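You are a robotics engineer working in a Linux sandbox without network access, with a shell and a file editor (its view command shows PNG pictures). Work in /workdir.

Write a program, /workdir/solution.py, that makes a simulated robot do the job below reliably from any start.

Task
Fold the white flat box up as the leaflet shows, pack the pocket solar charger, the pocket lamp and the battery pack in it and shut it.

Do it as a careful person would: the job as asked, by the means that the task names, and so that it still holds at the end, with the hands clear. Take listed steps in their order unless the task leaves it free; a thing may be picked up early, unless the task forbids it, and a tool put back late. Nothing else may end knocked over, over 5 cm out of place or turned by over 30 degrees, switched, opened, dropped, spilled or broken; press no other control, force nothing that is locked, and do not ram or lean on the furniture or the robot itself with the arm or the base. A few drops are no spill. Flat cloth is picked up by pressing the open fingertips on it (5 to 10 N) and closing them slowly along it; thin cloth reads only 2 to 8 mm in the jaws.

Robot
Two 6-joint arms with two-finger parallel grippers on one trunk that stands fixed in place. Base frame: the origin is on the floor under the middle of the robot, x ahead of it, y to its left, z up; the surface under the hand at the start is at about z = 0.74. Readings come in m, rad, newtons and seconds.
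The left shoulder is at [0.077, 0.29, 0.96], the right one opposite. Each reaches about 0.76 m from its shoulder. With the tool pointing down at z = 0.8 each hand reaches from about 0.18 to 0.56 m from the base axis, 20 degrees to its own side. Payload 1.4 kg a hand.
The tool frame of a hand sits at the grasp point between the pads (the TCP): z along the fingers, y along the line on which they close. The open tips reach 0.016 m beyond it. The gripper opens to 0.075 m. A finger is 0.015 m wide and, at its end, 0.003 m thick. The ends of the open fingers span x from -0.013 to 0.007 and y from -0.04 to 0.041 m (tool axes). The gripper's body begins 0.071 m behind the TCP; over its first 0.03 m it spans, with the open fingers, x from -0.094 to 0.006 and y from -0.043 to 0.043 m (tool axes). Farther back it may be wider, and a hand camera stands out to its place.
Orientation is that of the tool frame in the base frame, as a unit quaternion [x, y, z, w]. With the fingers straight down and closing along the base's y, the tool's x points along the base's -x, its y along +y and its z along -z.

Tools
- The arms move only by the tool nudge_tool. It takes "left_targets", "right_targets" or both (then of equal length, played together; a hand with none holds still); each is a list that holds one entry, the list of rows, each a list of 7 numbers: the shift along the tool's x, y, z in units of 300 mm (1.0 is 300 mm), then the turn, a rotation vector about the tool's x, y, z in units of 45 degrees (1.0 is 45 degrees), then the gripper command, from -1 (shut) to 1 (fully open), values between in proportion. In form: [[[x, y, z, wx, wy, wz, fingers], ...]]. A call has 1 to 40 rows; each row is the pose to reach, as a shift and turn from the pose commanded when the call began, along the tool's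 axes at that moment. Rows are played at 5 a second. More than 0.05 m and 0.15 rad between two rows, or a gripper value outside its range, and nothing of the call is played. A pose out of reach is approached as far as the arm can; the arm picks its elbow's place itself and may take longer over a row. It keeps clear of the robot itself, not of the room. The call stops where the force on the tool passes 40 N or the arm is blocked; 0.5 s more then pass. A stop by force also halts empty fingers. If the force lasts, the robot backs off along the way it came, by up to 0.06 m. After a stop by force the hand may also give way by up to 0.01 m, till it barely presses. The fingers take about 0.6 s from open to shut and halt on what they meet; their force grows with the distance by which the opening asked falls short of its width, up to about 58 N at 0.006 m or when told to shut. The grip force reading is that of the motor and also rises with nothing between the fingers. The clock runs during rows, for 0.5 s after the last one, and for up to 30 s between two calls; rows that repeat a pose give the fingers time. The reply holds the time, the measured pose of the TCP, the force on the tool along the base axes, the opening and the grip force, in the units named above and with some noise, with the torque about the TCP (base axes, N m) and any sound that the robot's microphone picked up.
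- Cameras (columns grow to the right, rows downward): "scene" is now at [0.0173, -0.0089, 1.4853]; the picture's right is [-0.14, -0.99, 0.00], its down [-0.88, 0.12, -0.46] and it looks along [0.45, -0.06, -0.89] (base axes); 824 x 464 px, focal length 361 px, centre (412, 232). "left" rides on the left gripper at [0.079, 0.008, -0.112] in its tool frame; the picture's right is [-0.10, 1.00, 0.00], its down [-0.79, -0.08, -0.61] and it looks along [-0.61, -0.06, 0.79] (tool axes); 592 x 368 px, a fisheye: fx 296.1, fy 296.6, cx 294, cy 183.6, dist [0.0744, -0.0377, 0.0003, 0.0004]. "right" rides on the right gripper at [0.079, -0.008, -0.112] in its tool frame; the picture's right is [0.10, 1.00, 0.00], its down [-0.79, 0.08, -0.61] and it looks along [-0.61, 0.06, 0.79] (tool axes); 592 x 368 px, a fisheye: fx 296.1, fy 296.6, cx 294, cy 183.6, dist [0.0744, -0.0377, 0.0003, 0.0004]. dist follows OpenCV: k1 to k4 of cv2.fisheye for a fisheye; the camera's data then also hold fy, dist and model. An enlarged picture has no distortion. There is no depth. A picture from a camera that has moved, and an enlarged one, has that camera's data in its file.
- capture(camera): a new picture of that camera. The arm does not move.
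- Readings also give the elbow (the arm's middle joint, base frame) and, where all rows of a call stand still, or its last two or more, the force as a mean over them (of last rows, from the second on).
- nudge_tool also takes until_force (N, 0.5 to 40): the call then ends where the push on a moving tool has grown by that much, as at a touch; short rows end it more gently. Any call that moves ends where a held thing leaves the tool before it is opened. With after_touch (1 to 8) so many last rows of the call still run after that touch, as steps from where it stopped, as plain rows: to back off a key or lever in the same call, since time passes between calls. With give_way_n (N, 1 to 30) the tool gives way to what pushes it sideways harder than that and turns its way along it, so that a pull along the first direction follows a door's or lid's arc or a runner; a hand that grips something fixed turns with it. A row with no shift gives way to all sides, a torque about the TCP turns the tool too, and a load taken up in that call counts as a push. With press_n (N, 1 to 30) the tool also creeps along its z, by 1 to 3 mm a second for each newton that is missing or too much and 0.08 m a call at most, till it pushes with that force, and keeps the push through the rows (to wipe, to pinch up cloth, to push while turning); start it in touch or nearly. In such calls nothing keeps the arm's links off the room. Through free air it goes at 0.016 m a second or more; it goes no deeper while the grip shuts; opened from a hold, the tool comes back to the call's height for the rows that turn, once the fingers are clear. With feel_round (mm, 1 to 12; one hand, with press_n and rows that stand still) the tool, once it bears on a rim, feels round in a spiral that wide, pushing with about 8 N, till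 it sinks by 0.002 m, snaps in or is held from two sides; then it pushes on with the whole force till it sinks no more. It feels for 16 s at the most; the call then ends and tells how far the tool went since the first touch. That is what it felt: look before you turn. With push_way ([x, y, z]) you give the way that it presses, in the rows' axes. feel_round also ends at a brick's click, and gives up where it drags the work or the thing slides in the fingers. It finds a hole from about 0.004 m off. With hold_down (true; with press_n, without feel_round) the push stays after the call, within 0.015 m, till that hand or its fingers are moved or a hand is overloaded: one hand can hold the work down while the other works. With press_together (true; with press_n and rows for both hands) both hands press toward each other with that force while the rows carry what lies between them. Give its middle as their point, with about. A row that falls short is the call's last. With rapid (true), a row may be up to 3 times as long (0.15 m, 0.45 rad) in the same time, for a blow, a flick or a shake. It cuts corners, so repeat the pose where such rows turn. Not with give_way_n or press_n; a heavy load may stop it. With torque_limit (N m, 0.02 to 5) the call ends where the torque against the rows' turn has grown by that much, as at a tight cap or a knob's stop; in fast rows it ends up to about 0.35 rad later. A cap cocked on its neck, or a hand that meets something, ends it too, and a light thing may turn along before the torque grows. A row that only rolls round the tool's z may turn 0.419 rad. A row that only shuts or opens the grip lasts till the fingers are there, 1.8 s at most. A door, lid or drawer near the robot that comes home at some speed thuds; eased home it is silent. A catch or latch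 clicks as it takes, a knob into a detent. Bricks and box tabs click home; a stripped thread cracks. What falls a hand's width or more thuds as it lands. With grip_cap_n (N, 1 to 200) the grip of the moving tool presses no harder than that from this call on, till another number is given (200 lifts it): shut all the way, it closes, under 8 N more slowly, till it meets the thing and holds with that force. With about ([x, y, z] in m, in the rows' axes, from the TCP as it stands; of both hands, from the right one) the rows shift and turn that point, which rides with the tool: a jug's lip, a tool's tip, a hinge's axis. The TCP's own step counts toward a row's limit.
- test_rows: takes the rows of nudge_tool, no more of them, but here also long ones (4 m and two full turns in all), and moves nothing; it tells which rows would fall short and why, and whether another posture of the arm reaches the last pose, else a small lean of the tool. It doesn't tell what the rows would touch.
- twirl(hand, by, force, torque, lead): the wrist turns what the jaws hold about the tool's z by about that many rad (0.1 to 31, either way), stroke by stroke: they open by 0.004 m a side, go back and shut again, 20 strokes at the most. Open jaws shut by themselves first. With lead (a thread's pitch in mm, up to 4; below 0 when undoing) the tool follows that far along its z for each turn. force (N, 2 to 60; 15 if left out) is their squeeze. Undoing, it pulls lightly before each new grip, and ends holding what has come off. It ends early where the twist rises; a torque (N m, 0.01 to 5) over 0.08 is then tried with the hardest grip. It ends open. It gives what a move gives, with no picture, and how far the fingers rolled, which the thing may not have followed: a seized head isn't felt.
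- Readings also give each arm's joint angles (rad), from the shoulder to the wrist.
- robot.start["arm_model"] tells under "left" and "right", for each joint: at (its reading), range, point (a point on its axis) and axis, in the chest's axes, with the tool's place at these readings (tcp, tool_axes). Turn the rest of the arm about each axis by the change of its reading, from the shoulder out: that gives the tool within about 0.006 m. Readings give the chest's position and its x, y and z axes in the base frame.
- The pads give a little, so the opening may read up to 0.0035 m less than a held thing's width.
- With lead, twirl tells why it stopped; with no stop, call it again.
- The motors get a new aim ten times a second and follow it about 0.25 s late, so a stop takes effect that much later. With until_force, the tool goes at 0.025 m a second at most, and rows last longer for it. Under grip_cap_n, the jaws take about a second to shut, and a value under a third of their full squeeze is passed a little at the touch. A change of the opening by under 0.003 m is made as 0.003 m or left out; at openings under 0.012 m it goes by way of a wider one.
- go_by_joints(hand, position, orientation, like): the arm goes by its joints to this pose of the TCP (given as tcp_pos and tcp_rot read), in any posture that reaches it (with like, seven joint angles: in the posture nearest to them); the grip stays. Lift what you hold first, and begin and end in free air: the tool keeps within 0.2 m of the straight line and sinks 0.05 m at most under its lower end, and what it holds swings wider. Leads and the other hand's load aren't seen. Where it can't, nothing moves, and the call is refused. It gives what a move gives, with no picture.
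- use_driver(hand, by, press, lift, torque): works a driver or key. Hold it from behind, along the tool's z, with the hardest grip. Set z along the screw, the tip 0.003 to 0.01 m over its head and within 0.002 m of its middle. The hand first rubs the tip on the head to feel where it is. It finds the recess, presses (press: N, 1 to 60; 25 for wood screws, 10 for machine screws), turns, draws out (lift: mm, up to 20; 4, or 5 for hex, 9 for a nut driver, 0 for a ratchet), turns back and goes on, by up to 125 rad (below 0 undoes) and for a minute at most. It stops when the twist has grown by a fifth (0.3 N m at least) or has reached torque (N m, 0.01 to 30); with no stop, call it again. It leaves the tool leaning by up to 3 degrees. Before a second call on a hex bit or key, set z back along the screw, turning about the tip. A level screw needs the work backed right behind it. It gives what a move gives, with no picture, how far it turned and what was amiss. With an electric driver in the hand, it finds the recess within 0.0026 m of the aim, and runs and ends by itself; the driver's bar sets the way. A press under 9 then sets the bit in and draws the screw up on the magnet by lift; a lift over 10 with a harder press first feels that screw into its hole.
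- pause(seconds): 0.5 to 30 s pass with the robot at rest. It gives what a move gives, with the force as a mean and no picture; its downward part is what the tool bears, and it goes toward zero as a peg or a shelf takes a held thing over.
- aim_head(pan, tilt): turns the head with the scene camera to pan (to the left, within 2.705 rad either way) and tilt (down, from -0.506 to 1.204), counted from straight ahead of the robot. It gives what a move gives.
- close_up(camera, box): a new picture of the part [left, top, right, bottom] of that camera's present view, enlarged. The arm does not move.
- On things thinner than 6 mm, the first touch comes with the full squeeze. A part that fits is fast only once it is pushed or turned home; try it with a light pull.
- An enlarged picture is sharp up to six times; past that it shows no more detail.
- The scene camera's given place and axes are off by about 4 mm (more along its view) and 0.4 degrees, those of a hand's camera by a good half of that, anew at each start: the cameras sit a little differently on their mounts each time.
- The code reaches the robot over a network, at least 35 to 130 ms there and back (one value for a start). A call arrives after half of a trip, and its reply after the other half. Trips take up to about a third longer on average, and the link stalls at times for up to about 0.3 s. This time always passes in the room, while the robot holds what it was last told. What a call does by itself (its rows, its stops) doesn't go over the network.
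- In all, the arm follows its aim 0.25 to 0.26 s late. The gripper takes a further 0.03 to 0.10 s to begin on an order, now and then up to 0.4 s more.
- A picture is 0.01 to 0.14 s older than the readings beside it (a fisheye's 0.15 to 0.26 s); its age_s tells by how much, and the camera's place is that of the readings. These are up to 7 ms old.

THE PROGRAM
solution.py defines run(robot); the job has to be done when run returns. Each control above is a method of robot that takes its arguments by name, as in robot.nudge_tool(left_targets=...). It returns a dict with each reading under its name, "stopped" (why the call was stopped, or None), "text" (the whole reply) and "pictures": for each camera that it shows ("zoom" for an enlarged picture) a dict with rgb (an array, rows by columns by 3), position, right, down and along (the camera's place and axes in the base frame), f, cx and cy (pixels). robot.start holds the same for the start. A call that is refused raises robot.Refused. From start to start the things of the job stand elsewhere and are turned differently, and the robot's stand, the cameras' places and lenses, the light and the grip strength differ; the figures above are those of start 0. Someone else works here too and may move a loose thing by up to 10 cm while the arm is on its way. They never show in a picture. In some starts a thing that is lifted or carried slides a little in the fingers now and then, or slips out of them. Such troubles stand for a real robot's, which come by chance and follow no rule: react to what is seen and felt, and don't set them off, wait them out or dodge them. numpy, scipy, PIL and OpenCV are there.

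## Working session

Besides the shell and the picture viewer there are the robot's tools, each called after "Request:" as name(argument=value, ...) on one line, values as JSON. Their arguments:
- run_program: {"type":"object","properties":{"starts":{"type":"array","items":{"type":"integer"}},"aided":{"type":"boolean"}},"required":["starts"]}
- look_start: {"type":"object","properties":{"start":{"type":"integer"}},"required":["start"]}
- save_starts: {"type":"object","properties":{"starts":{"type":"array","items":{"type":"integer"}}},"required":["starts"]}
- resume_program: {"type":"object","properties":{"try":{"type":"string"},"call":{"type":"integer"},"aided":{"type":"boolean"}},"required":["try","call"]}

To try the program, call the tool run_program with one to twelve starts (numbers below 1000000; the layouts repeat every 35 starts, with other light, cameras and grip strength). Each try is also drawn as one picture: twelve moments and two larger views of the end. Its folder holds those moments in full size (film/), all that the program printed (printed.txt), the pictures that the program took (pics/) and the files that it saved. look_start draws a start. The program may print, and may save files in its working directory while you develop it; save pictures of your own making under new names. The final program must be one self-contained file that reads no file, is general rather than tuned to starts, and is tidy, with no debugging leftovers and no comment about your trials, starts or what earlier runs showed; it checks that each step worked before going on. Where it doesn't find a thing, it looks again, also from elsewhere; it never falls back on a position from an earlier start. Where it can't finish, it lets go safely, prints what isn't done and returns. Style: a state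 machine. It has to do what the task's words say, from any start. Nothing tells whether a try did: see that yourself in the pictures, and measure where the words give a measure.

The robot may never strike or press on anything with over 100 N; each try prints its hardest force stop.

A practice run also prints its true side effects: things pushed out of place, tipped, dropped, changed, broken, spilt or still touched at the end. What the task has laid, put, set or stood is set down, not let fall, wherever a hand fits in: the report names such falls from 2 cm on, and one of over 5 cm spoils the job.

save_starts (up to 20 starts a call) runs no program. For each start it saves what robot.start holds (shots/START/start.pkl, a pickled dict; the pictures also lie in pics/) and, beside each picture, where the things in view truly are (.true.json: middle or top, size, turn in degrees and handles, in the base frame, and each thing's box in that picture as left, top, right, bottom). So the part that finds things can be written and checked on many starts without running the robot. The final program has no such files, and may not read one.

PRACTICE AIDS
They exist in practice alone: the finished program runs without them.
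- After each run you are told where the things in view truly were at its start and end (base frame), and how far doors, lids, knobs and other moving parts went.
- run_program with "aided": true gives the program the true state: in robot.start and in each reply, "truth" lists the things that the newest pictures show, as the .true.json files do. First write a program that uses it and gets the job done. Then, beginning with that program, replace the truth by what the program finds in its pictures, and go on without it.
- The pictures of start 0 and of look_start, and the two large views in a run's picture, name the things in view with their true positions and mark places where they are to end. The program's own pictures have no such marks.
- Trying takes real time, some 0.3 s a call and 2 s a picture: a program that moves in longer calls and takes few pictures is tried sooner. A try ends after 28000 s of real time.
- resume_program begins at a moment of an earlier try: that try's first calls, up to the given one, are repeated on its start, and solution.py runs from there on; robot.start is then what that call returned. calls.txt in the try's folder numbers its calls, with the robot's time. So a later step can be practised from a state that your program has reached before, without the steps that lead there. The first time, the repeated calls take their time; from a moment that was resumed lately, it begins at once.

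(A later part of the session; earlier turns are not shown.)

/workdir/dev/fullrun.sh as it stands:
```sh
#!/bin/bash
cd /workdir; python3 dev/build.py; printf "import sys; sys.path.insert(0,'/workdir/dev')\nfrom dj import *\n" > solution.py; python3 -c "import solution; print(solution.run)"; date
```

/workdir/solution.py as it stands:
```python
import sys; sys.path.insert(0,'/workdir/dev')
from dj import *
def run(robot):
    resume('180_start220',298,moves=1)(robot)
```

```bash
cd /workdir; T(){ sed -E 's/ w([0-9]+)\.[0-9]/ w\1/g' runs/$1/trace.txt | cut -c1-150; }; T 183_start220; cat parts/50_job.py
```

```text
== li/r8 #298 t610 [388.  -40.5 135.1] 33
  agree #303 0.94
  0 #303 r(-78 11 62) F(-1 -1 0) w56 lbe 87 ls 85 rbe 87 fw 52 rs 86 wt 53 lfe 86 rfe 87 iw 63 
  1 #308 l(11 -13 12) F(0 0 1) w0 r(-78 11 62) F(-1 -1 1) w56  
  2 #309 l(17 -13 -2) F(-4 -2 -19) w0 r(-78 11 62) F(0 -2 0) w56  
  3 #310 l(17 -12 -2) F(-6 -1 -20) w0 r(-38 0 52) F(3 0 -0) w56 fw 82 wt 50 lfe 88 iw 61 
  4 #311 l(17 -12 -2) F(-5 -0 -20) w0 r(-39 -1 37) F(2 -0 -1) w36 fw 88 wt 54 lfe 92 rfe 90 iw 66 
  5 #312 l(17 -12 -2) F(-5 -0 -20) w0 r(-47 2 26) F(-1 1 -1) w30 wt 64 lfe 89 iw 80 
  6 #313 l(17 -12 -2) F(-5 -0 -21) w0 r(-50 6 11) F(-0 -1 -2) w19 ls 88 rs 88 wt 77 iw 90 
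  7 #314 l(17 -12 -2) F(-5 -0 -18) w0 r(-51 5 11) F(1 -1 -7) w13 wt 71 iw 102 
  8 #315 l(17 -13 -2) F(-5 -1 -20) w0 r(-52 16 0) F(1 1 -11) w10 iw 108 
  9 #316 l(17 -13 -2) F(-5 0 -19) w0 r(-53 7 14) F(-0 -0 -18) w9  
  10 #317 l(16 -13 -2) F(-4 -1 -18) w0 r(-53 5 16) F(0 -1 -20) w8 iw 110 
   TEXT 318 heard: click, click
  11 #318 l(16 -13 -2) F(-3 0 -17) w0 r(-53 4 16) F(-2 -2 -20) w9 wt 80 iw 100 
  20 #319 l(16 -13 -2) F(-5 0 -21) w0 r(-56 -0 80) F(-1 -0 1) w24  
  21 #322 r(-56 -1 80) F(-1 1 0) w24  
  22 #323 r(-51 -0 55) F(-0 1 -0) w0  
  23 #324 r(-51 2 48) F(0 -0 -2) w0 iw 97 
  24 #325 r(-51 0 99) F(-0 -0 1) w0  
  agree #327 0.97
  seen #328 [388.5 -41.5 135.1] fw89 wt117/82 iw91/97 


# ---------------------------------------------------------------------------------------------------- the steps

class Fold:
    """A step of the leaflet: the angles that it should leave, the least that will do, and what else it may leave."""

    item = None

    def __init__(self, name, result, least, skills, state=lambda angles: None, mishaps=()):
        self.name, self.result, self.least, self.state, self.mishaps = name, result, least, state, mishaps
        self.variants = functools.lru_cache(None)(lambda state: tasks_of(skills(state)))
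        self.tries, self.played_out = 0, False

    def done(self, eyes):
        return all(eyes.angles[panel] >= angle for panel, angle in self.least.items())

    def tasks(self, planner):
        return self.variants(self.state(planner.eyes.angles))

    def outcomes(self, angles):
        """The shapes that the box may have after a try, and the angles that are then to be measured."""
        return [{**angles, **change} for change in (self.result, {}, *self.mishaps)], list(self.least)


class Lock(Fold):
    """A fold that is done once its tabs have clicked and the wall stays up."""

    def done(self, eyes):
        return eyes.hands.clicked and eyes.angles["front wall"] >= self.least["front wall"]


class Shut(Fold):
    """The last fold. Its shapes are told apart as wholes, and only a tuck that is played out can finish it."""

    def done(self, eyes):
        return super().done(eyes) and self.played_out

    def outcomes(self, angles):
        shapes, _ = super().outcomes(angles)
        return shapes if self.state(angles) == "wings in" else shapes[1:], []


class Pair(Fold):
    """A fold of two panels. If no place for the box serves, the holder may lean more and they may go one at a time."""

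    def tasks(self, planner):
        both = self.state(planner.eyes.angles)
        states = itertools.product(dict.fromkeys([both, *zip(both)]), (28, 42)) if planner.cornered else [(both, 28)]
        return [task for state in states for task in self.variants(state)]


class Pack:
    """The step of laying one thing in the tray. One that has only fallen in is taken again and laid, if it can be."""

    def __init__(self, item):
        self.name, self.item, self.tries, self.laid = "pack the " + item, item, 0, False
        self.slot = Frame(4, ITEMS[item].slot, 0)
        self.lays = [Task(within(self.slot, lift.grip.take), lift.worker, lift.grip) for lift in lifts(item)]

    def done(self, eyes):
        return self.laid and eyes.in_tray(eyes.items[self.item])

    def take_for(self, lay, takes):
        """The easiest grip with the same hand at the same slant."""
        alike = [(ease, take) for ease, take in takes
                 if take.worker == lay.worker and take.grip.slant() == lay.grip.slant()]
        return max(alike, key=lambda rated: rated[0])[1] if alike else None

    def tasks(self, planner):
        takes = planner.takes(self.item, lifts(self.item))
        return [lay for lay in self.lays if self.take_for(lay, takes)] or self.lays


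def side_step(side):
    wall, *ears = (SIDES[side] + part for part in (" side", " front ear", " back ear"))

    def skills(flat):
        return [on_side(side, fold_side(heading, tilt, holder, flat))
                for heading, holder in ((0, 0), (0, 90), (180, 90), (180, 180)) for tilt in (12, 24, 36)]

    return Fold("fold up the " + wall, {wall: 82, **dict.fromkeys(ears, -12)}, {wall: 71, **dict.fromkeys(ears, -45)},
                skills, lambda angles: angles[wall] < 14, [{wall: 25}])


def ears_step(side):
    ears = {-1: SIDES[side] + " front ear", 1: SIDES[side] + " back ear"}

    def skills(state):
        holds = [grip_on_side(1, wall_grip(u, -97, tool(heading, state[1]), CARD)) for u, heading in ((25, 0), (-25, 180))]
        return [on_side(side, fold_ears(hold, dict(state[0]), tilt)) for hold in holds for tilt in (10, 18, 26)]

    def starts(angles):
        return tuple((end, round(angles[ear], -1)) for end, ear in ears.items() if angles[ear] < 74)

    return Pair("turn in the %s ears" % SIDES[side], dict.fromkeys(ears.values(), 88), dict.fromkeys(ears.values(), 74),
                skills, starts, [{ear: 88} for ear in ears.values()])


def front_step():
    def skills(state):
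        return [on_side(side, roll_front(*state, wall_grip(20, -97, tool(0, 28), CARD), tilt, tool(*press)))
                for side in SIDES for tilt in (-5, 8, 20) for press in ((-90, 5), (90, 5), (-90, 14))]

    def state(angles):
        wall, bend = angles["front wall"], angles["wall top"] + angles["inner wall"]
        return (0, 0) if wall + bend < 18 else (4 * round(wall / 4), 6 * round(bend / 6))

    def front(*angles):
        return dict(zip(("front wall", "wall top", "inner wall"), angles))

    locked = {**front(89, 88, 91), **{name + part: 89 for name in SIDES.values() for part in (" side", " front ear")}}
    return Lock("roll the front wall over and lock it", locked, front(80, 45, 45), skills, state,
                [front(*angles) for angles in ((51, 51, 62), (45, 0, 0), (52, 50, 12), (89, 6, 136), (20, 5, 35))])


def wing_step(side):
    def skills(_):
        return [on_side(side, fold_edge(wall_grip(-53, -60, tool(*holder), DOUBLE_WALL), Frame(165, -92, 0), 102, *worker))
                for holder in itertools.product((90, -90), (5, 28)) for worker in itertools.product((0, 180), (5, 20, 35))]

    wing = SIDES[side] + " wing"
    return Fold("bend up the " + wing, {wing: 55}, {wing: 40}, skills)


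def flap_step():
    def skills(_):
        return [fold_edge(wall_grip(-53, v, tool(*holder), DOUBLE_WALL), Frame(204.6, 0, 90), 140, *worker)
                for v in (-60, 60) for holder in itertools.product((90, -90), (5, 28))
                for worker in itertools.product((0, 180), (5, 20, 35))]

    return Fold("bend up the flap", {"flap": 78}, {"flap": 62}, skills)


def lid_step():
    def skills(state):
        if state == "wings in":
            variants = [tuck_flap(ry(lean) @ tool(-90, tilt), ry(-front_lean) @ tool(-90, front_tilt))
                        for lean, tilt, front_lean, front_tilt in itertools.product((18, 36), (10, 28), (48, 38), (-8, 6))]
        else:
            variants = [raise_lid(*state, tilt, plate_lean)
                        + to_follow(tuck_flap(ry(36) @ tool(-90, 28), ry(-48) @ tool(-90, front_tilt)))
                        for tilt, front_tilt, plate_lean in itertools.product((20, 28, 35), (-8, 6), (42, 48))]
        return [on_side(side, beats) for side in SIDES for beats in variants]

    def state(angles):
        raised = angles["back wall"] + angles["lid"]
        if raised < 14:
            return "open", 2 * round(angles["flap"] / 2) if angles["flap"] > 60 else 78
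        return ("half raised", 0) if raised < 55 else ("raised", 0) if raised < 130 else "wings in"

    def lid(back, top, wings, flap):
        return {"back wall": back, "lid": top, "left wing": wings, "right wing": wings, "flap": flap}

    flap_out = (90, 82, 87, 50), (90, 75, 87, 66), (90, 69, 87, 73), (84, 68, 87, 54), (84, 58, 86, 75), (88, 49, 85, 75)
    wings_out = (73, 31, 50, 76), (51, 36, 61, 74), (60, 10, 55, 76), (42, 12, 55, 76), (22, 0, 55, 78)
    return Shut("shut the lid", lid(90, 92, 87, 88), {"back wall": 88, "lid": 88}, skills, state,
                [lid(*angles) for angles in flap_out + wings_out])


def make_stages():
    """The leaflet's order. The steps within a stage may come in any order."""
    return [[side_step(side) for side in SIDES], [ears_step(side) for side in SIDES], [front_step()],
            [wing_step(side) for side in SIDES] + [flap_step()], [Pack(item) for item in ITEMS], [lid_step()]]


# ---------------------------------------------------------------------------------------------------- the job

class Job:
    """The state machine. Each state does one thing and returns the next state."""

    MOST_TRIES, MOST_TROUBLES, MOST_MOVES = 7, 20, 60
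    CARRY = 84

    def __init__(self, robot):
        self.hands = Hands(robot)
        self.eyes, self.planner, self.stages = Eyes(self.hands), None, make_stages()
        self.calibrations = {h: Calibration(arm, robot.start["pictures"][h]) for h, arm in self.hands.arms.items()}
        self.first_look = robot.start["pictures"]["scene"], self.hands.figures()
        self.uncalibrated = list(HANDS)
        self.step = self.task = self.path = self.item = self.target = None
        self.expected, self.troubles, self.moves = None, 0, 0

    def run(self):
        state = self.survey
        while state:
            try:
                state = state()
            except Trouble as trouble:
                print("While in '%s': %s." % (state.__name__, trouble))
                self.troubles += 1
                if self.task:
                    self.task.failures += 1
                state = None if state == self.give_up else self.recover
        undone = [step.name for stage in self.stages for step in stage if not (self.planner and step.done(self.eyes))]
        print("Not done: %s." % "; ".join(undone) if undone else "The box is folded, packed and shut.")

    def survey(self):
        hands, eyes = self.hands, self.eyes
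        hands.park("left")
        hands.stand_aside("right")
        eyes.find_blank()
        eyes.find_items(list(ITEMS))
        sights = [eyes.sight(eyes.capture(eyes.GAZES[0])), eyes.sight(*self.first_look)]
        hands.park()
        hands.room = eyes.room = Room([eyes.sight(eyes.capture(eyes.GAZES[0])), *sights], eyes.loose())
        self.planner = Planner(hands.arms, eyes)
        return self.calibrate

    def calibrate(self):
        """One hand looks at the flat blank from many sides, to learn where its readings are wrong."""
        hands, hand, box = self.hands, self.uncalibrated[0], self.eyes.box
        calibration = self.calibrations[hand]
        calibration.forget()
        for way in calibration.poses(box, hands.room, hands.arms[OTHER[hand]].figure()):
            hands.go(hand, way)
            hands.move({hand: [Way(), Way()]})
            calibration.add(hands.call("capture", camera=hand)["pictures"][hand], box)
        following = self.inspect()
        if abs(self.eyes.box.outer(RIM) - box.outer(RIM)).max() > 8:
            raise Trouble("the box has moved")
        if len(calibration.sightings) < 5:
            raise Trouble("the %s hand saw too little of the box" % hand)
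        self.uncalibrated.pop(0)
        return following if self.uncalibrated else self.choose

    def inspect(self):
        """Draw the hands back, and see how the box is folded and where everything lies."""
        eyes, self.task = self.eyes, None
        self.hands.park()
        guesses, free = self.expected or ([eyes.angles], [])
        sight = eyes.find_box(guesses, free)
        self.expected = None
        if eyes.angles["back wall"] < 14:
            missing = eyes.spot(sight, ITEMS, 0.8)
            if missing:
                eyes.find_items(missing)
                self.hands.park()
        return self.calibrate if self.uncalibrated else self.choose

    def choose(self):
        """Take the next step where the box lies. Else haul the box first, and before either move things out of the way."""
        eyes, planner = self.eyes, self.planner
        while len(self.stages) > 2 and all(step.done(eyes) for step in self.stages[0]):
            eyes.angles.update(*[step.result for step in self.stages.pop(0) if isinstance(step, Lock)])
        stages = [steps for steps in ([step for step in stage if not step.done(eyes)] for stage in self.stages) if steps]
        self.moves += 1
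        if not stages:
            return None
        if self.moves > self.MOST_MOVES or any(step.tries >= self.MOST_TRIES for step in stages[0]):
            return self.give_up
        doable = [step for step in stages[0] if not step.item or planner.takes(step.item, lifts(step.item))]
        for step in stages[0]:
            if step.item and eyes.in_tray(eyes.items[step.item]):
                if step not in doable or step.tries > 3:
                    step.laid = True
                    return self.choose
                doable = [step]
                break
        for name in planner.far_things() + ([] if doable else [step.item for step in stages[0]]):
            if self.plan_shift(name, [], []):
                return self.shift
        options = [(step, task) for step in doable for task in [planner.pick(step.tasks(planner), eyes.box)] if task]
        if options:
            self.step, task = min(options, key=lambda option: len(planner.touched(option[1], eyes.box)))
            legs, tasks = [], [task] + [task for _, task in options]
        else:
            for step in [] if doable else stages[0]:
                step.tries += 2
            stages[0] = doable or stages[0]
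            legs, tasks = planner.hauls([[step.tasks(planner) for step in stage] for stage in stages])
        for name in planner.in_the_way(legs, tasks):
            if name not in planner.stuck:
                return self.shift if self.plan_shift(name, legs, tasks) else self.choose
        if legs:
            self.task, self.path = legs[0]
            return self.haul
        self.task = tasks[0]
        self.step.tries += 1
        return self.pack if self.step.item else self.fold

    def plan_shift(self, name, legs, tasks):
        found = name not in self.planner.stuck and self.planner.shift(name, legs, tasks)
        if found:
            self.item, (self.task, self.target) = name, found
        return found

    def fold(self):
        self.hands.clicked = self.step.played_out = False
        self.expected = self.step.outcomes(self.eyes.angles)
        self.hands.play(within(self.eyes.box, self.task.beats), self.task.worker, self.eyes.confirm_box)
        self.step.played_out = True
        return self.inspect

    def haul(self):
        hands, eyes, hand, grip = self.hands, self.eyes, self.task.worker, self.task.grip
        hands.play(within(eyes.box, grip.take), hand, eyes.confirm_box)
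        hands.move({hand: [Frame(*pose).ways([grip.carry])[0] for pose in fine_path(self.path)]})
        eyes.box_lies_at(Frame(*self.path[-1]))
        hands.play(within(eyes.box, grip.let), hand)
        self.planner.stuck.clear()
        return self.inspect

    def shift(self):
        self.carry(self.item, self.task, self.task.grip, self.target, lambda: None)
        self.planner.stuck.clear()
        return self.inspect

    def pack(self):
        step, box = self.step, self.eyes.box
        take = step.take_for(self.task, self.planner.takes(step.item, lifts(step.item)))
        slot = Frame(*box.outer(step.slot.origin)[:2], box.pose[2])
        step.laid = False
        self.carry(step.item, take, self.task.grip, slot, self.eyes.confirm_box)
        step.laid = True
        self.planner.stuck.clear()
        return self.inspect

    def carry(self, name, take, grip, target, check):
        """Take a thing and, if the check passes, set it down at the target, with the grip as it is to be there."""
        hands, hand, (hover, seize) = self.hands, take.worker, take.grip.take
        hands.play(within(self.eyes.items[name], [hover]), hand)
        origin = self.eyes.confirm_item(name, self.calibrations[hand])
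        hands.play(within(origin, [Beat(hover.ways[0][-1:]), seize]), hand)
        start, end = (way._replace(p=way.p * (1, 1, 0) + up(self.CARRY))
                      for way in origin.ways([take.grip.carry]) + target.ways([grip.carry]))
        try:
            hands.move({hand: [start]})
            hands.move({hand: hands.route(hand, end, self.CARRY)})
            hands.settle([hand])
            if hands.arms[hand].width < seize.jaws[0]:
                raise Trouble("the %s has slipped from the fingers" % name)
            check()
        except Trouble:
            if hands.arms[hand].width >= seize.jaws[0]:
                hands.move({hand: hands.route(hand, start, self.CARRY)})
                hands.play(within(origin, take.grip.let), hand)
            raise
        self.eyes.items[name] = target
        hands.play(within(target, grip.let), hand)

    def recover(self):
        if self.troubles > self.MOST_TROUBLES:
            return self.give_up
        self.hands.let_go()
        return self.inspect if self.planner else self.survey

    def give_up(self):
        self.hands.let_go()
        self.hands.park()


def run(robot):
    Job(robot).run()
```

```bash
cd /workdir; for d in runs/180_*; do echo $d $(ls --time-style=+%H:%M:%S -l $d/ck | awk 'NR>1{print $6}' | sort | sed -n '1p;$p' | tr '\n' ' ') $(tail -1 $d/calls.txt | cut -c1-40); done; cat dev/dj.py; cat dev/build.py
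```

```text
runs/180_start212 14:07:26 14:31:14 474 984.7 s close_up
runs/180_start215 14:10:58 14:35:01 498 1052.0 s close_up
runs/180_start216 14:12:40 14:36:29 531 1110.0 s close_up
runs/180_start217 14:12:05 14:34:51 480 1032.5 s close_up
runs/180_start218 14:06:48 14:27:01 387 845.5 s close_up
runs/180_start219 14:11:54 14:16:40 169 275.0 s close_up
runs/180_start220 14:07:18 14:25:04 388 774.0 s nudge_tool
runs/180_start221 14:06:59 14:31:19 485 1034.5 s close_up
"""the job with logging and checkpoints; truth is only printed"""
from hz import *
import full,time,traceback
from p1 import tf,TN
from p3 import LONG
BACK={v:k for k,v in LONG.items()}
class Rec:
    def __init__(s,robot,start=None): s.r=robot; s.start=start or robot.start; s.Refused=robot.Refused; s.n=0; s.truth={}; s.clock=0; s.log=[]; s.f=open('trace.txt','w'); s.note(robot.start)
    def note(s,r):
        for t in r.get('truth') or []: s.truth[t['name'].replace('white flat box ','')]=t
        s.clock=r.get('clock',s.clock)
    def say(s,*a): print(*a,file=s.f,flush=True)
    def __getattr__(s,name):
        def f(**kw):
            r=getattr(s.r,name)(**kw); s.n+=1; s.note(r)
            if s.n<30: s.log.append((name,kw,r))
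            if r.get('stopped'): s.say('   STOP',s.n,r['stopped'][:90])
            for l in r['text'].split('\n'):
                if any(k in l.lower() for k in('heard','out of reach')): s.say('   TEXT',s.n,l[:160])
            return r
        return f
def instrument(j,r):
    H,E=j.hands,j.eyes; f=lambda v:'(%.0f %.0f %.0f)'%tuple(v); r.last={}; r.bias=r.__dict__.get('bias')
    def tang(): return {SHORT[k]:t['now'] for k,t in r.truth.items() if k in SHORT}
    def off():
        if 'white flat box' not in r.truth or E.box is None or r.bias is None: return ''
        t=r.truth['white flat box']; p=tf(t)+r.bias; d=E.box.inner(p*(1,1,0)); dy=wrap(p[2]-E.box.pose[2])
        return '' if abs(d).max()<2.5 and abs(dy)<1 and not t['tilt'] else 'box(%.0f %.0f %.0f|%s)'%(d[0],d[1],dy,t['tilt'])
    def play(beats,w,check=None):
        for i,b in enumerate(beats):
            n=r.n
            try: Hands.play(H,[b],w,check if b.settle else None)
            finally:
                if b.settle: check=None
                a=tang(); ch=' '.join('%s %.0f'%(k,v) for k,v in a.items() if abs(v-r.last.get(k,0))>2); r.last.update({k:v for k,v in a.items() if abs(v-r.last.get(k,0))>2})
                if r.n>n: r.say('  %d #%d'%(i,r.n),' '.join('%s%s F%s w%.1f'%(h[0],f(E.box.inner(a.tip()[0])),f(a.push@E.box.axes),a.width) for h,a in H.arms.items() if not a.parked),ch,off())
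            if r.__dict__.get('fails') and r.fails[0]==i: r.fails.pop(0); raise Trouble('injected')
    H.play=play
    agree=Sight.agreement
    def agreement(s,pose,angles):
        v=agree(s,pose,angles); r.say('  agree #%d %.2f'%(r.n,v)); return v
    Sight.agreement=agreement
    ci=E.confirm_item
    def confirm_item(n,c):
        fr=ci(n,c); r.say('  confirm',n,fr.pose-E.items[n].pose); return fr
    E.confirm_item=confirm_item
    def wrap_state(name):
        g=getattr(j,name)
        def state():
            tag=''
            if name=='haul': tag='H%s(%.0f,%.0f,%.0f)'%(j.task.worker[0],*j.path[-1])
            if name in('shift','drag'): tag='%s%s%d:%s(%.0f,%.0f)'%(name[0].upper(),j.task.worker[0],j.task.grip.slant(),j.item[0],*j.target.pose[:2])
            if name in('fold','pack'): tag='%s/%s%.0f'%(''.join(w[0] for w in j.step.name.split()[-2:] if w!='the'),j.task.worker[0],j.planner.ease(j.task,E.box.pose)[0])
            if tag:
                r.tags=r.__dict__.get('tags',[])+[name+(j.item if name in('shift','drag') else '' if name=='haul' else j.step.name)]
                if len(r.tags)>7 and len(set(r.tags[-(8 if name in('shift','pack') else 5):]))==1: print('LOOP'); return None
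                r.say('==',tag,'#%d t%.0f'%(r.n,r.clock),E.box.pose,j.step.tasks(j.planner).index(j.task) if name=='fold' else ''); print(tag,end=' ')
            if name=='choose': ck(j,r)
            if name=='recover': r.say('== recover #%d'%r.n)
            free=(j.expected[1] or ['back wall','lid','flap']) if j.expected else []
            try: nxt=g()
            except Trouble as e: r.say('TROUBLE #%d'%r.n,e); print('#%d'%r.n,end=' '); raise
            if name=='survey':
                if r.truth: r.bias=E.box.pose-tf(r.truth['white flat box'])
                pickle.dump((r.start,r.log),open('log.pkl','wb'))
            if name=='calibrate': r.say('cal',[(len(c.sightings),np.degrees(c.arm.errors[:6]),c.arm.errors[6:9],'%.2f'%np.sqrt(np.mean(c.misses(c.arm.errors/c.DOUBT)[18:]**2))) for c in j.calibrations.values() if c.sightings])
            if name=='inspect':
                a=tang(); txt=' '.join('%s%.0f'%(BACK[k],E.angles[k])+('/%.0f'%a[BACK[k]] if BACK[k] in a and abs(a[BACK[k]]-E.angles[k])>4 else '') for k in free)
                r.say('  seen #%d'%r.n,E.box.pose,txt,off(),*['%s%s'%(n[0],f(E.box.inner(fr.origin)+up(wrap(2*(fr.pose[2]-E.box.pose[2]))/2))) for n,fr in E.items.items() if E.in_tray(fr)])
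                if txt: print('[%s]'%txt,end=' ')
            return nxt
        state.__name__=name; setattr(j,name,state)
    for n in 'survey calibrate inspect choose fold haul shift pack recover'.split(): wrap_state(n)
def ck(j,r):
    os.makedirs('ck',exist_ok=True); E={k:v for k,v in j.eyes.__dict__.items() if k not in('hands','room','confirm_item')}
    if not os.path.exists('ck/room.pkl'): pickle.dump((r.start,j.eyes.room),open('ck/room.pkl','wb'))
    pickle.dump((j.hands.arms,j.calibrations,E,len(j.stages),r.truth,r.bias),open('ck/%d.pkl'%r.n,'wb'))
def restore(robot,run,n):
    d='/workdir/runs/%s/ck/'%run; start,room=pickle.load(open(d+'room.pkl','rb')); arms,cal,E,ns,truth,bias=pickle.load(open(d+'%d.pkl'%n,'rb'))
    r=Rec(robot,start); r.n=n
    if 'white flat box' in r.truth and abs(tf(r.truth['white flat box'])-tf(truth['white flat box'])).max()>15: raise RuntimeError('replay diverged')
    r.truth={**truth,**r.truth}; r.bias=bias; j=Job(r); j.hands.arms=arms; j.calibrations=cal; j.eyes.__dict__.update(E); j.hands.room=j.eyes.room=room
    j.planner=Planner(arms,j.eyes); j.stages=j.stages[-ns:]; j.uncalibrated=[]
    for st in j.stages[-2]: st.laid=j.eyes.in_tray(j.eyes.items[st.item])
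    return j,r
def go(j,r):
    instrument(j,r)
    try: j.run()
    except Exception: traceback.print_exc(limit=-4); raise
    finally: print('t%.0f'%r.clock)
def run(robot):
    r=Rec(robot); go(Job(r),r)
Job.MOST_TROUBLES=12
class Halt(BaseException): pass
def resume(run,n,moves=99,prepare=None):
    def f(robot):
        j,r=restore(robot,run,n); choose=j.choose; count=[0]
        def limited():
            count[0]+=1
            return choose() if count[0]<=moves else None
        j.choose=limited; j.survey=lambda:j.choose
        if prepare: prepare(j,r)
        b=r.bias; instrument(j,r); j.survey=lambda:j.choose; j.run(); print('t%.0f'%r.clock); robot.aim_head(pan=2.5,tilt=0)
    return f
def fail(*beats):
    def prepare(j,r): r.fails=list(beats)
    return prepare
def jolt(du=0,dv=0,dyaw=0,**arms):
    """perturb the believed box pose, and the arms' believed tips (box axes)"""
    def prepare(j,r):
        b=j.eyes.box
        for h,d in arms.items(): a=j.hands.arms[h]; a.errors[6:9]-=b.axes@vec(*d); a.restart()
        j.eyes.box=Frame(*b.outer((du,dv,0))[:2],b.pose[2]+dyaw)
    return prepare
class Lab:
    """free experiments from a checkpoint"""
    def __init__(s,robot,run,n): s.j,s.r=restore(robot,run,n); s.H,s.E=s.j.hands,s.j.eyes
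    def rep(s,tag='',*keys):
        f=lambda v:'(%.1f %.1f %.1f)'%tuple(v); E=s.E; t=s.r.truth['white flat box']; p=tf(t)+s.r.bias; d=E.box.inner(p*(1,1,0))
        a={SHORT[k]:t['now'] for k,t in s.r.truth.items() if k in SHORT}
        print(tag,' '.join('%s%s F(%.0f %.0f %.0f) w%.1f'%(h[0],f(E.box.inner(a.tip()[0])),*(a.push@E.box.axes),a.width) for h,a in s.H.arms.items() if not a.parked),'b(%.0f %.0f %.0f)'%(d[0],d[1],wrap(p[2]-E.box.pose[2])),' '.join('%s%.0f'%(k,a[k]) for k in keys if k in a))
    def do(s,beats,hand,side=-1,v=True,keys=()):
        for i,b in enumerate(within(s.E.box,on_side(side,beats))):
            try: s.H.play([b],hand)
            finally:
                if v: s.rep(' %d'%i,*keys)
    def snap(s,h): return s.H.call('capture',camera=h)
def lab(f,run,n):
    def g(robot):
        b=Lab(robot,run,n)
        try: f(b)
        except Trouble as e: print('TROUBLE',b.r.n,e)
        print('t%.0f'%b.r.clock); robot.aim_head(pan=2.5,tilt=0)
    return g
import glob,sys
def build(out='/workdir/dev/full.py'):
    open(out,'w').write(''.join(open(f).read() for f in sorted(glob.glob('/workdir/parts/*.py'))))
if __name__=='__main__': build(*sys.argv[1:])
```

```bash
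cd /workdir; sed -i 's/MOST_TRIES, MOST_TROUBLES, MOST_MOVES = 7, 20, 60/MOST_TRIES, MOST_TROUBLES, MOST_MOVES = 7, 30, 70/' parts/50_job.py; bash dev/fullrun.sh
```

```text
<function run at 0x7fbb51c5b880>
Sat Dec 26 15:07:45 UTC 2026
```

Request:
run_program(starts=[222,223,224,225,226,227,228,230,232,233,234,243], aided=true)

```text
start 222: the program ran to its end; ended at 1007 s after 494 calls; force stops 0; side effects: none; picture: runs/184_start222/film.png
truly, at the start (base frame, m): white flat box middle [0.457, -0.005, 0.741], turned 171.0 degrees; pocket solar charger middle [0.279, 0.152, 0.748], turned 134.0 degrees; white flat box inside top [0.457, -0.007, 0.743], turned 171.0 degrees; pocket lamp middle [0.417, 0.199, 0.749], turned -160.0 degrees; battery pack middle [0.616, 0.133, 0.749], turned 63.0 degrees; white flat box right back ear middle [0.327, -0.064, 0.741], turned to 0.0 degrees (shut 90.0, open 0.0); white flat box right lid wing middle [0.326, -0.142, 0.741], turned to 0.0 degrees (shut 90.0, open 0.0); white flat box right side middle [0.34, 0.014, 0.741], turned to 0.0 degrees (shut 90.0, open 0.0); white flat box back wall middle [0.445, -0.084, 0.741], turned to -0.0 degrees (shut 90.0, open 0.0); white flat box right front ear middle [0.353, 0.094, 0.741], turned to -0.0 degrees (shut 90.0, open 0.0); white flat box lid middle [0.433, -0.157, 0.741], turned to -0.0 degrees (shut 90.0, open 0.0); white flat box lid flap middle [0.422, -0.225, 0.741], turned to 0.0 degrees (shut 90.0, open 0.0); white flat box front wall middle [0.47, 0.073, 0.741], turned to -0.0 degrees (shut 90.0, open 0.0); white flat box inner wall middle [0.478, 0.124, 0.741], turned to -0.0 degrees (shut 90.0, open 0.0); white flat box wall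 top middle [0.474, 0.099, 0.741], turned to -0.0 degrees (shut 90.0, open 0.0); white flat box left lid wing middle [0.539, -0.176, 0.741], turned to 0.0 degrees (shut 90.0, open 0.0)
truly, at the end (base frame, m): white flat box middle [0.365, -0.068, 0.741], turned -14.0 degrees; white flat box inside top [0.365, -0.067, 0.743], turned -14.0 degrees; battery pack middle [0.314, -0.052, 0.752], turned -14.0 degrees; red plug middle [0.277, -0.732, 0.746], turned 0.0 degrees; yellow plug middle [0.337, -0.727, 0.746], turned 0.0 degrees; box leaflet middle [0.6, -0.49, 0.873], turned -88.0 degrees; white flat box wall top middle [0.351, -0.12, 0.787], turned to 77.9 degrees (shut 90.0, open 0.0); white flat box front wall middle [0.351, -0.123, 0.764], turned to 89.5 degrees (shut 90.0, open 0.0); white flat box inner wall middle [0.352, -0.116, 0.766], turned to 100.9 degrees (shut 90.0, open 0.0); green plug middle [0.307, -0.797, 0.746], turned 0.0 degrees; white flat box lid flap middle [0.354, -0.112, 0.768], turned to 87.0 degrees (shut 90.0, open 0.0); white flat box lid middle [0.366, -0.062, 0.786], turned to 92.6 degrees (shut 90.0, open 0.0)
truly, parts that move: white flat box right back ear turns from 90 (shut) to 0 (open) degrees: 0 at the start, -27.9 to 151.4 on the way, 89 at the end; white flat box right lid wing turns from 90 (shut) to 0 (open) degrees: 0 at the start, 0 to 106.1 on the way, 87 at the end; white flat box right side turns from 90 (shut) to 0 (open) degrees: 0 at the start, -0.8 to 146.6 on the way, 89.1 at the end; white flat box back wall turns from 90 (shut) to 0 (open) degrees: -0 at the start, -4.5 to 90.6 on the way, 87.4 at the end; white flat box right front ear turns from 90 (shut) to 0 (open) degrees: -0 at the start, -27.9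 to 151 on the way, 89.6 at the end; white flat box lid turns from 90 (shut) to 0 (open) degrees: -0 at the start, -3.8 to 92.6 on the way, 92.6 at the end; white flat box lid flap turns from 90 (shut) to 0 (open) degrees: 0 at the start, 0 to 138.7 on the way, 87 at the end; white flat box front wall turns from 90 (shut) to 0 (open) degrees: -0 at the start, -0 to 91 on the way, 89.5 at the end
Sl30:b(620,180) Hr(458,-94,171) rs/l15 [rs84 rfe-10 rbe-12] ls/r11 #135 While in 'fold': the right jaws read 35.2 mm.
[ls-2 lfe3 lbe-2] ls/r11 [ls82 lfe-6 lbe-6] Hr(450,-80,-148) re/l9 [rfe89 rbe86] Hr(430,-118,112) le/r4 [lfe91 lbe85] Hr(412,-116,63) li/r8 [fw89 wt96/82 iw91/97] lw/l18 [lw55] f/l20 [fl78] Hr(350,-130,111) rw/l13 [rw55] sc/r20 #374 While in 'pack': the right jaws read 69.9 mm.
sc/l20 l/l20 bp/l20 Hr(373,-74,73) l/l6 [bw84 lid58 fl75] l/l6 [bw90 lid92 fl88] The box is folded, packed and shut.
t1007

start 223: the program ran to its end; ended at 1031 s after 512 calls; force stops 0; side effects: none; picture: runs/184_start223/film.png
truly, at the start (base frame, m): white flat box middle [0.486, -0.004, 0.741], turned 99.0 degrees; pocket solar charger middle [0.274, 0.141, 0.748], turned -154.0 degrees; white flat box inside top [0.484, -0.004, 0.743], turned 99.0 degrees; pocket lamp middle [0.38, 0.198, 0.749], turned 78.0 degrees; battery pack middle [0.519, 0.233, 0.749], turned -55.0 degrees; white flat box left lid wing middle [0.349, -0.136, 0.741], turned to 0.0 degrees (shut 90.0, open 0.0); white flat box lid middle [0.335, -0.028, 0.741], turned to -0.0 degrees (shut 90.0, open 0.0); white flat box lid flap middle [0.266, -0.04, 0.741], turned to 0.0 degrees (shut 90.0, open 0.0); white flat box back wall middle [0.408, -0.017, 0.741], turned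 to -0.0 degrees (shut 90.0, open 0.0); white flat box left back ear middle [0.427, -0.134, 0.741], turned to 0.0 degrees (shut 90.0, open 0.0); white flat box right back ear middle [0.389, 0.101, 0.741], turned to 0.0 degrees (shut 90.0, open 0.0); white flat box right lid wing middle [0.315, 0.078, 0.741], turned to 0.0 degrees (shut 90.0, open 0.0); white flat box left side middle [0.505, -0.121, 0.741], turned to 0.0 degrees (shut 90.0, open 0.0); white flat box right side middle [0.467, 0.114, 0.741], turned to 0.0 degrees (shut 90.0, open 0.0); white flat box right front ear middle [0.547, 0.127, 0.741], turned to -0.0 degrees (shut 90.0, open 0.0); white flat box front wall middle [0.564, 0.009, 0.741], turned to -0.0 degrees (shut 90.0, open 0.0)
truly, at the end (base frame, m): white flat box middle [0.359, 0.023, 0.741], turned -23.0 degrees; pocket solar charger middle [0.409, 0.011, 0.751], turned -23.0 degrees; white flat box inside top [0.36, 0.024, 0.743], turned -23.0 degrees; pocket lamp middle [0.358, 0.027, 0.752], turned -23.0 degrees; battery pack middle [0.31, 0.05, 0.752], turned 157.0 degrees; red plug middle [0.277, -0.682, 0.746], turned 0.0 degrees; yellow plug middle [0.337, -0.677, 0.746], turned 0.0 degrees; white plug middle [0.397, -0.697, 0.746], turned 0.0 degrees; green plug middle [0.307, -0.747, 0.746], turned 0.0 degrees; box leaflet middle [0.583, -0.397, 0.873], turned -86.0 degrees; white flat box left back ear middle [0.314, 0.099, 0.764], turned to 90.5 degrees (shut 90.0, open 0.0); white flat box left lid wing middle [0.275, 0.063, 0.77], turned to 87.5 degrees (shut 90.0, open 0.0); white flat box left side middle [0.27, 0.06, 0.764], turned to 89.2 degrees (shut 90.0, open 0.0); white flat box back wall middle [0.382, 0.075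, 0.764], turned to 87.9 degrees (shut 90.0, open 0.0)
truly, parts that move: white flat box left lid wing turns from 90 (shut) to 0 (open) degrees: 0 at the start, 0 to 105.9 on the way, 87.5 at the end; white flat box lid turns from 90 (shut) to 0 (open) degrees: -0 at the start, -4 to 92.9 on the way, 92.9 at the end; white flat box lid flap turns from 90 (shut) to 0 (open) degrees: 0 at the start, 0 to 139.5 on the way, 86.9 at the end; white flat box back wall turns from 90 (shut) to 0 (open) degrees: -0 at the start, -5 to 90.6 on the way, 87.9 at the end; white flat box left back ear turns from 90 (shut) to 0 (open) degrees: 0 at the start, -11.9 to 151.4 on the way, 90.5 at the end; white flat box right back ear turns from 90 (shut) to 0 (open) degrees: 0 at the start, -22.1 to 151.5 on the way, 89 at the end; white flat box right lid wing turns from 90 (shut) to 0 (open) degrees: 0 at the start, 0 to 105 on the way, 87.3 at the end; white flat box left side turns from 90 (shut) to 0 (open) degrees: 0 at the start, 0 to 140.1 on the way, 89.2 at the end
Hl(562,46,-171) Sl0:b(280,240) rs/l10 [rs84 rfe-7 rbe-8] Sr15:s(260,-420) Sl30:l(620,260) Hl(396,126,-128) ls/r10 [ls45 lfe1 lbe-2] ls/r10 [ls81 lfe-2 lbe-1] Hr(404,125,-126) re/l10 [rfe88 rbe87] Hl(422,-14,64) le/l6 [lfe88 lbe88] li/r6 [fw88 wt95/85 iw90/94] lw/l11 [lw54] f/l19 [fl78] Hr(365,-45,113) rw/l11 [rw56] sc/r20 l/l20 bp/l10 Hr(364,34,64) l/l5 [bw84 lid58 fl75] l/l6 [bw90 lid92 fl88] The box is folded, packed and shut.
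t1031

start 224: the program ran to its end; ended at 960 s after 465 calls; force stops 0; side effects: none; picture: runs/184_start224/film.png
truly, at the start (base frame, m): white flat box middle [0.433, -0.074, 0.741], turned 169.0 degrees; pocket solar charger middle [0.441, 0.149, 0.748], turned 108.0 degrees; white flat box inside top [0.432, -0.076, 0.743], turned 169.0 degrees; pocket lamp middle [0.321, 0.172, 0.749], turned 86.0 degrees; battery pack middle [0.638, 0.182, 0.749], turned -38.0 degrees; white flat box right front ear middle [0.332, 0.03, 0.741], turned to -0.0 degrees (shut 90.0, open 0.0); white flat box inner wall middle [0.458, 0.054, 0.741], turned to -0.0 degrees (shut 90.0, open 0.0); white flat box right back ear middle [0.3, -0.128, 0.741], turned to 0.0 degrees (shut 90.0, open 0.0); white flat box right side middle [0.316, -0.051, 0.741], turned to 0.0 degrees (shut 90.0, open 0.0); white flat box wall top middle [0.453, 0.029, 0.741], turned to -0.0 degrees (shut 90.0, open 0.0); white flat box front wall middle [0.448, 0.004, 0.741], turned to -0.0 degrees (shut 90.0, open 0.0); white flat box right lid wing middle [0.296, -0.205, 0.741], turned to 0.0 degrees (shut 90.0, open 0.0); white flat box back wall middle [0.417, -0.152, 0.741], turned to -0.0 degrees (shut 90.0, open 0.0); white flat box lid middle [0.402, -0.224, 0.741], turned to -0.0 degrees (shut 90.0, open 0.0); white flat box left front ear middle [0.565, -0.017, 0.741], turned to -0.0 degrees (shut 90.0, open 0.0); white flat box lid flap middle [0.389, -0.292, 0.741], turned to 0.0 degrees (shut 90.0, open 0.0)
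truly, at the end (base frame, m): white flat box middle [0.441, 0.007, 0.741], turned -164.0 degrees; white flat box inside top [0.441, 0.005, 0.743], turned -164.0 degrees; battery pack middle [0.497, 0.019, 0.752], turned -164.0 degrees; box leaflet middle [0.653, -0.424, 0.873], turned -100.0 degrees
truly, parts that move: white flat box right front ear turns from 90 (shut) to 0 (open) degrees: -0 at the start, -23.8 to 151.6 on the way, 89.6 at the end; white flat box inner wall turns from 90 (shut) to 0 (open) degrees: -0 at the start, -0 to 109 on the way, 92.7 at the end; white flat box right back ear turns from 90 (shut) to 0 (open) degrees: 0 at the start, -23.8 to 151.6 on the way, 91 at the end; white flat box right side turns from 90 (shut) to 0 (open) degrees: 0 at the start, -1 to 144.7 on the way, 89.8 at the end; white flat box wall top turns from 90 (shut) to 0 (open) degrees: -0 at the start, -0 to 98.4 on the way, 86.4 at the end; white flat box front wall turns from 90 (shut) to 0 (open) degrees: -0 at the start, -0 to 90.8 on the way, 89.3 at the end; white flat box right lid wing turns from 90 (shut) to 0 (open) degrees: 0 at the start, 0 to 104.3 on the way, 87.6 at the end; white flat box back wall turns from 90 (shut) to 0 (open) degrees: -0 at the start, -4.4 to 90.6 on the way, 88.6 at the end
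Sl53:b(600,200) Hr(448,-59,179) #98 While in 'haul': the right jaws read 35.8 mm.
Hr(458,-60,-180) rs/l3 [rs83 rfe-9 rbe-9] ls/r20 [ls81/85 lfe-15 lbe-12] Hr(426,-64,-144) re/l11 [rfe88 rbe88] Hr(404,-144,127) le/r10 [lfe91 lbe86] Hr(386,-186,68) li/r8 [fw89 wt102/90 iw90] lw/l12 [lw54] f/l15 [fl78] Hr(436,-2,-72) rw/r9 [rw53] sc/l20 l/l11 bp/l16 l/r6 [bw84 lid58 fl75] l/r6 [bw90 lid92 fl88] The box is folded, packed and shut.
t960

start 225: the program ran to its end; ended at 1059 s after 514 calls; force stops 0; side effects: none; picture: runs/184_start225/film.png
truly, at the start (base frame, m): white flat box middle [0.345, -0.11, 0.741], turned -82.0 degrees; pocket solar charger middle [0.302, 0.13, 0.748], turned -12.0 degrees; white flat box inside top [0.347, -0.109, 0.743], turned -82.0 degrees; pocket lamp middle [0.395, 0.128, 0.749], turned -162.0 degrees; battery pack middle [0.541, 0.074, 0.749], turned -117.0 degrees; white flat box left back ear middle [0.406, 0.019, 0.741], turned to 0.0 degrees (shut 90.0, open 0.0); white flat box left side middle [0.328, 0.008, 0.741], turned to 0.0 degrees (shut 90.0, open 0.0); white flat box front wall middle [0.266, -0.121, 0.741], turned to -0.0 degrees (shut 90.0, open 0.0); white flat box wall top middle [0.241, -0.124, 0.741], turned to -0.0 degrees (shut 90.0, open 0.0); white flat box inner wall middle [0.216, -0.128, 0.741], turned to -0.0 degrees (shut 90.0, open 0.0); white flat box left lid wing middle [0.484, 0.019, 0.741], turned to 0.0 degrees (shut 90.0, open 0.0); white flat box left front ear middle [0.247, -0.003, 0.741], turned to -0.0 degrees (shut 90.0, open 0.0); white flat box right front ear middle [0.281, -0.239, 0.741], turned to -0.0 degrees (shut 90.0, open 0.0); white flat box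 right side middle [0.362, -0.228, 0.741], turned to 0.0 degrees (shut 90.0, open 0.0); white flat box back wall middle [0.423, -0.099, 0.741], turned to -0.0 degrees (shut 90.0, open 0.0); white flat box right back ear middle [0.439, -0.216, 0.741], turned to 0.0 degrees (shut 90.0, open 0.0)
truly, at the end (base frame, m): white flat box middle [0.359, -0.089, 0.741], turned -30.0 degrees; white flat box inside top [0.36, -0.088, 0.743], turned -30.0 degrees; battery pack middle [0.318, -0.061, 0.752], turned 151.0 degrees; box leaflet middle [0.587, -0.485, 0.873], turned -85.0 degrees; white flat box wall top middle [0.332, -0.135, 0.787], turned to 84.0 degrees (shut 90.0, open 0.0); red plug middle [0.277, -0.782, 0.746], turned 0.0 degrees; white flat box front wall middle [0.331, -0.138, 0.764], turned to 89.4 degrees (shut 90.0, open 0.0); yellow plug middle [0.337, -0.777, 0.746], turned 0.0 degrees; white flat box inner wall middle [0.334, -0.132, 0.765], turned to 95.1 degrees (shut 90.0, open 0.0); white flat box lid flap middle [0.336, -0.129, 0.763], turned to 85.8 degrees (shut 90.0, open 0.0); white flat box left front ear middle [0.274, -0.101, 0.764], turned to 89.6 degrees (shut 90.0, open 0.0); white flat box right side middle [0.443, -0.137, 0.764], turned to 89.7 degrees (shut 90.0, open 0.0); white flat box right lid wing middle [0.442, -0.132, 0.767], turned to 87.6 degrees (shut 90.0, open 0.0); white flat box lid middle [0.362, -0.084, 0.784], turned to 94.2 degrees (shut 90.0, open 0.0); green plug middle [0.307, -0.847, 0.746], turned 0.0 degrees; blue plug middle [0.367, -0.842, 0.746], turned 0.0 degrees
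truly, parts that move: white flat box left back ear turns from 90 (shut) to 0 (open) degrees: 0 at the start, -26.8 to 152.1 on the way, 91.7 at the end; white flat box left side turns from 90 (shut) to 0 (open) degrees: 0 at the start, -0.3 to 145.8 on the way, 89.7 at the end; white flat box front wall turns from 90 (shut) to 0 (open) degrees: -0 at the start, -0.9 to 91.1 on the way, 89.4 at the end; white flat box wall top turns from 90 (shut) to 0 (open) degrees: -0 at the start, -0 to 98.5 on the way, 84 at the end; white flat box inner wall turns from 90 (shut) to 0 (open) degrees: -0 at the start, -0 to 103.8 on the way, 95.1 at the end; white flat box left lid wing turns from 90 (shut) to 0 (open) degrees: 0 at the start, 0 to 104.6 on the way, 87.6 at the end; white flat box left front ear turns from 90 (shut) to 0 (open) degrees: -0 at the start, -26.8 to 151.2 on the way, 89.6 at the end; white flat box right front ear turns from 90 (shut) to 0 (open) degrees: -0 at the start, -23.4 to 151.6 on the way, 89.6 at the end
Hl(408,-91,-12) rs/r8 [rs85 rfe-10 rbe-8] Sr30:l(280,-420) Hl(406,-83,-20) ls/l8 [ls84 lfe-11 lbe-11] Hr(400,-164,27) le/l6 [lfe87 lbe89] Sr15:s(360,-440) #206 While in 'shift': the solar charger seems to have been moved.
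Sr0:s(360,-440) Hl(400,-24,-63) re/r9 [rfe88 rbe88] li/l6 [fw89 wt96/90 iw90] rw/r3 [rw55] Hr(362,-156,59) lw/l13 [lw55] Sl30:b(620,140) f/l20 [fl78] sc/r20 l/r20 bp/l19 Hr(368,-81,57) l/l6 [bw84 lid58 fl75/71] l/l6 [bw90 lid92 fl88] The box is folded, packed and shut.
t1059

start 226: the program ran to its end; ended at 1107 s after 534 calls; force stops 0; side effects: none; picture: runs/184_start226/film.png
truly, at the start (base frame, m): white flat box middle [0.44, -0.086, 0.741], turned 150.0 degrees; pocket solar charger middle [0.249, 0.091, 0.748], turned -83.0 degrees; white flat box inside top [0.439, -0.088, 0.743], turned 150.0 degrees; pocket lamp middle [0.355, 0.171, 0.749], turned -170.0 degrees; battery pack middle [0.469, 0.128, 0.749], turned -107.0 degrees; white flat box right back ear middle [0.297, -0.096, 0.741], turned to 0.0 degrees (shut 90.0, open 0.0); white flat box right lid wing middle [0.269, -0.169, 0.741], turned to 0.0 degrees (shut 90.0, open 0.0); white flat box back wall middle [0.401, -0.155, 0.741], turned to -0.0 degrees (shut 90.0, open 0.0); white flat box right side middle [0.336, -0.028, 0.741], turned to 0.0 degrees (shut 90.0, open 0.0); white flat box lid middle [0.364, -0.22, 0.741], turned to -0.0 degrees (shut 90.0, open 0.0); white flat box lid flap middle [0.33, -0.28, 0.741], turned to 0.0 degrees (shut 90.0, open 0.0); white flat box right front ear middle [0.376, 0.043, 0.741], turned to -0.0 degrees (shut 90.0, open 0.0); white flat box front wall middle [0.479, -0.017, 0.741], turned to -0.0 degrees (shut 90.0, open 0.0); white flat box left lid wing middle [0.457, -0.275, 0.741], turned to 0.0 degrees (shut 90.0, open 0.0); white flat box left back ear middle [0.504, -0.213, 0.741], turned to 0.0 degrees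 (shut 90.0, open 0.0); white flat box wall top middle [0.491, 0.005, 0.741], turned to -0.0 degrees (shut 90.0, open 0.0)
truly, at the end (base frame, m): white flat box middle [0.374, -0.039, 0.741], turned -171.0 degrees; white flat box inside top [0.374, -0.04, 0.743], turned -171.0 degrees; pocket lamp middle [0.38, -0.04, 0.752], turned -171.0 degrees; battery pack middle [0.429, -0.036, 0.752], turned -170.0 degrees; yellow plug middle [0.287, -0.727, 0.746], turned 0.0 degrees; red plug middle [0.227, -0.732, 0.746], turned 0.0 degrees; box leaflet middle [0.593, -0.47, 0.873], turned -88.0 degrees; blue plug middle [0.317, -0.792, 0.746], turned 0.0 degrees; green plug middle [0.257, -0.797, 0.746], turned 0.0 degrees; white flat box right back ear middle [0.312, -0.103, 0.764], turned to 89.5 degrees (shut 90.0, open 0.0); white flat box back wall middle [0.383, -0.095, 0.764], turned to 87.2 degrees (shut 90.0, open 0.0); white flat box right lid wing middle [0.283, -0.058, 0.771], turned to 87.4 degrees (shut 90.0, open 0.0); white flat box right side middle [0.278, -0.054, 0.764], turned to 89.1 degrees (shut 90.0, open 0.0)
truly, parts that move: white flat box right back ear turns from 90 (shut) to 0 (open) degrees: 0 at the start, -26.5 to 151.9 on the way, 89.5 at the end; white flat box right lid wing turns from 90 (shut) to 0 (open) degrees: 0 at the start, 0 to 105 on the way, 87.4 at the end; white flat box back wall turns from 90 (shut) to 0 (open) degrees: -0 at the start, -3.5 to 90.6 on the way, 87.2 at the end; white flat box right side turns from 90 (shut) to 0 (open) degrees: 0 at the start, -1.3 to 145.7 on the way, 89.1 at the end; white flat box lid turns from 90 (shut) to 0 (open) degrees: -0 at the start, -2.9 to 92.2 on the way, 92.2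 at the end; white flat box lid flap turns from 90 (shut) to 0 (open) degrees: 0 at the start, 0 to 139.1 on the way, 87.2 at the end; white flat box right front ear turns from 90 (shut) to 0 (open) degrees: -0 at the start, -26.5 to 151.1 on the way, 89.6 at the end; white flat box front wall turns from 90 (shut) to 0 (open) degrees: -0 at the start, -0 to 91.2 on the way, 89.4 at the end
Sr15:s(260,-420) Sl0:b(500,200) Hr(451,-86,171) rs/l17 [rs83 rfe-11 rbe-11] ls/r7 #155 While in 'fold': the right jaws read 35.1 mm.
[ls-5/-0 lfe3 lbe-2] ls/r9 [ls85 lfe-8 lbe-9] Hr(456,-62,-141) re/l14 [rfe89 rbe88] Sl0:l(300,200) Hr(416,-102,129) le/r10 [lfe89 lbe87] Hr(415,-102,69) li/r7 [fw89 wt96/90 iw93] lw/l12 [lw54] Sl0:b(260,120) f/l20 [fl79] Hl(322,-40,-20) rw/r8 [rw56] sc/r20 l/l16 bp/l20 Hr(368,-38,-78) l/r6 [bw84 lid58 fl75] l/r6 [bw90 lid92 fl88] The box is folded, packed and shut.
t1107

start 227: the program ran to its end; ended at 1093 s after 505 calls; force stops 0; side effects: none; picture: runs/184_start227/film.png
truly, at the start (base frame, m): white flat box middle [0.476, -0.129, 0.741], turned -80.0 degrees; pocket solar charger middle [0.294, 0.102, 0.748], turned 91.0 degrees; white flat box inside top [0.478, -0.129, 0.743], turned -80.0 degrees; pocket lamp middle [0.392, 0.116, 0.749], turned -95.0 degrees; battery pack middle [0.489, 0.118, 0.749], turned -159.0 degrees; white flat box inner wall middle [0.347, -0.151, 0.741], turned to -0.0 degrees (shut 90.0, open 0.0); white flat box wall top middle [0.372, -0.147, 0.741], turned to -0.0 degrees (shut 90.0, open 0.0); white flat box left front ear middle [0.375, -0.025, 0.741], turned to -0.0 degrees (shut 90.0, open 0.0); white flat box front wall middle [0.398, -0.142, 0.741], turned to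 -0.0 degrees (shut 90.0, open 0.0); white flat box left side middle [0.456, -0.012, 0.741], turned to 0.0 degrees (shut 90.0, open 0.0); white flat box right front ear middle [0.415, -0.26, 0.741], turned to -0.0 degrees (shut 90.0, open 0.0); white flat box left back ear middle [0.533, 0.001, 0.741], turned to 0.0 degrees (shut 90.0, open 0.0); white flat box right side middle [0.496, -0.246, 0.741], turned to 0.0 degrees (shut 90.0, open 0.0); white flat box back wall middle [0.554, -0.116, 0.741], turned to -0.0 degrees (shut 90.0, open 0.0); white flat box left lid wing middle [0.611, 0.004, 0.741], turned to 0.0 degrees (shut 90.0, open 0.0); white flat box right back ear middle [0.573, -0.233, 0.741], turned to 0.0 degrees (shut 90.0, open 0.0)
truly, at the end (base frame, m): white flat box middle [0.393, 0.012, 0.741], turned -29.0 degrees; pocket solar charger middle [0.441, -0.011, 0.751], turned 153.0 degrees; white flat box inside top [0.394, 0.013, 0.743], turned -29.0 degrees; pocket lamp middle [0.394, 0.019, 0.752], turned -28.0 degrees; battery pack middle [0.349, 0.042, 0.752], turned -29.0 degrees; box leaflet middle [0.596, -0.477, 0.873], turned -84.0 degrees; red plug middle [0.277, -0.782, 0.746], turned 0.0 degrees; white flat box left back ear middle [0.356, 0.093, 0.764], turned to 90.4 degrees (shut 90.0, open 0.0); green plug middle [0.307, -0.847, 0.746], turned 0.0 degrees; white flat box left lid wing middle [0.314, 0.061, 0.77], turned to 87.5 degrees (shut 90.0, open 0.0); white flat box left side middle [0.308, 0.059, 0.764], turned to 89.2 degrees (shut 90.0, open 0.0)
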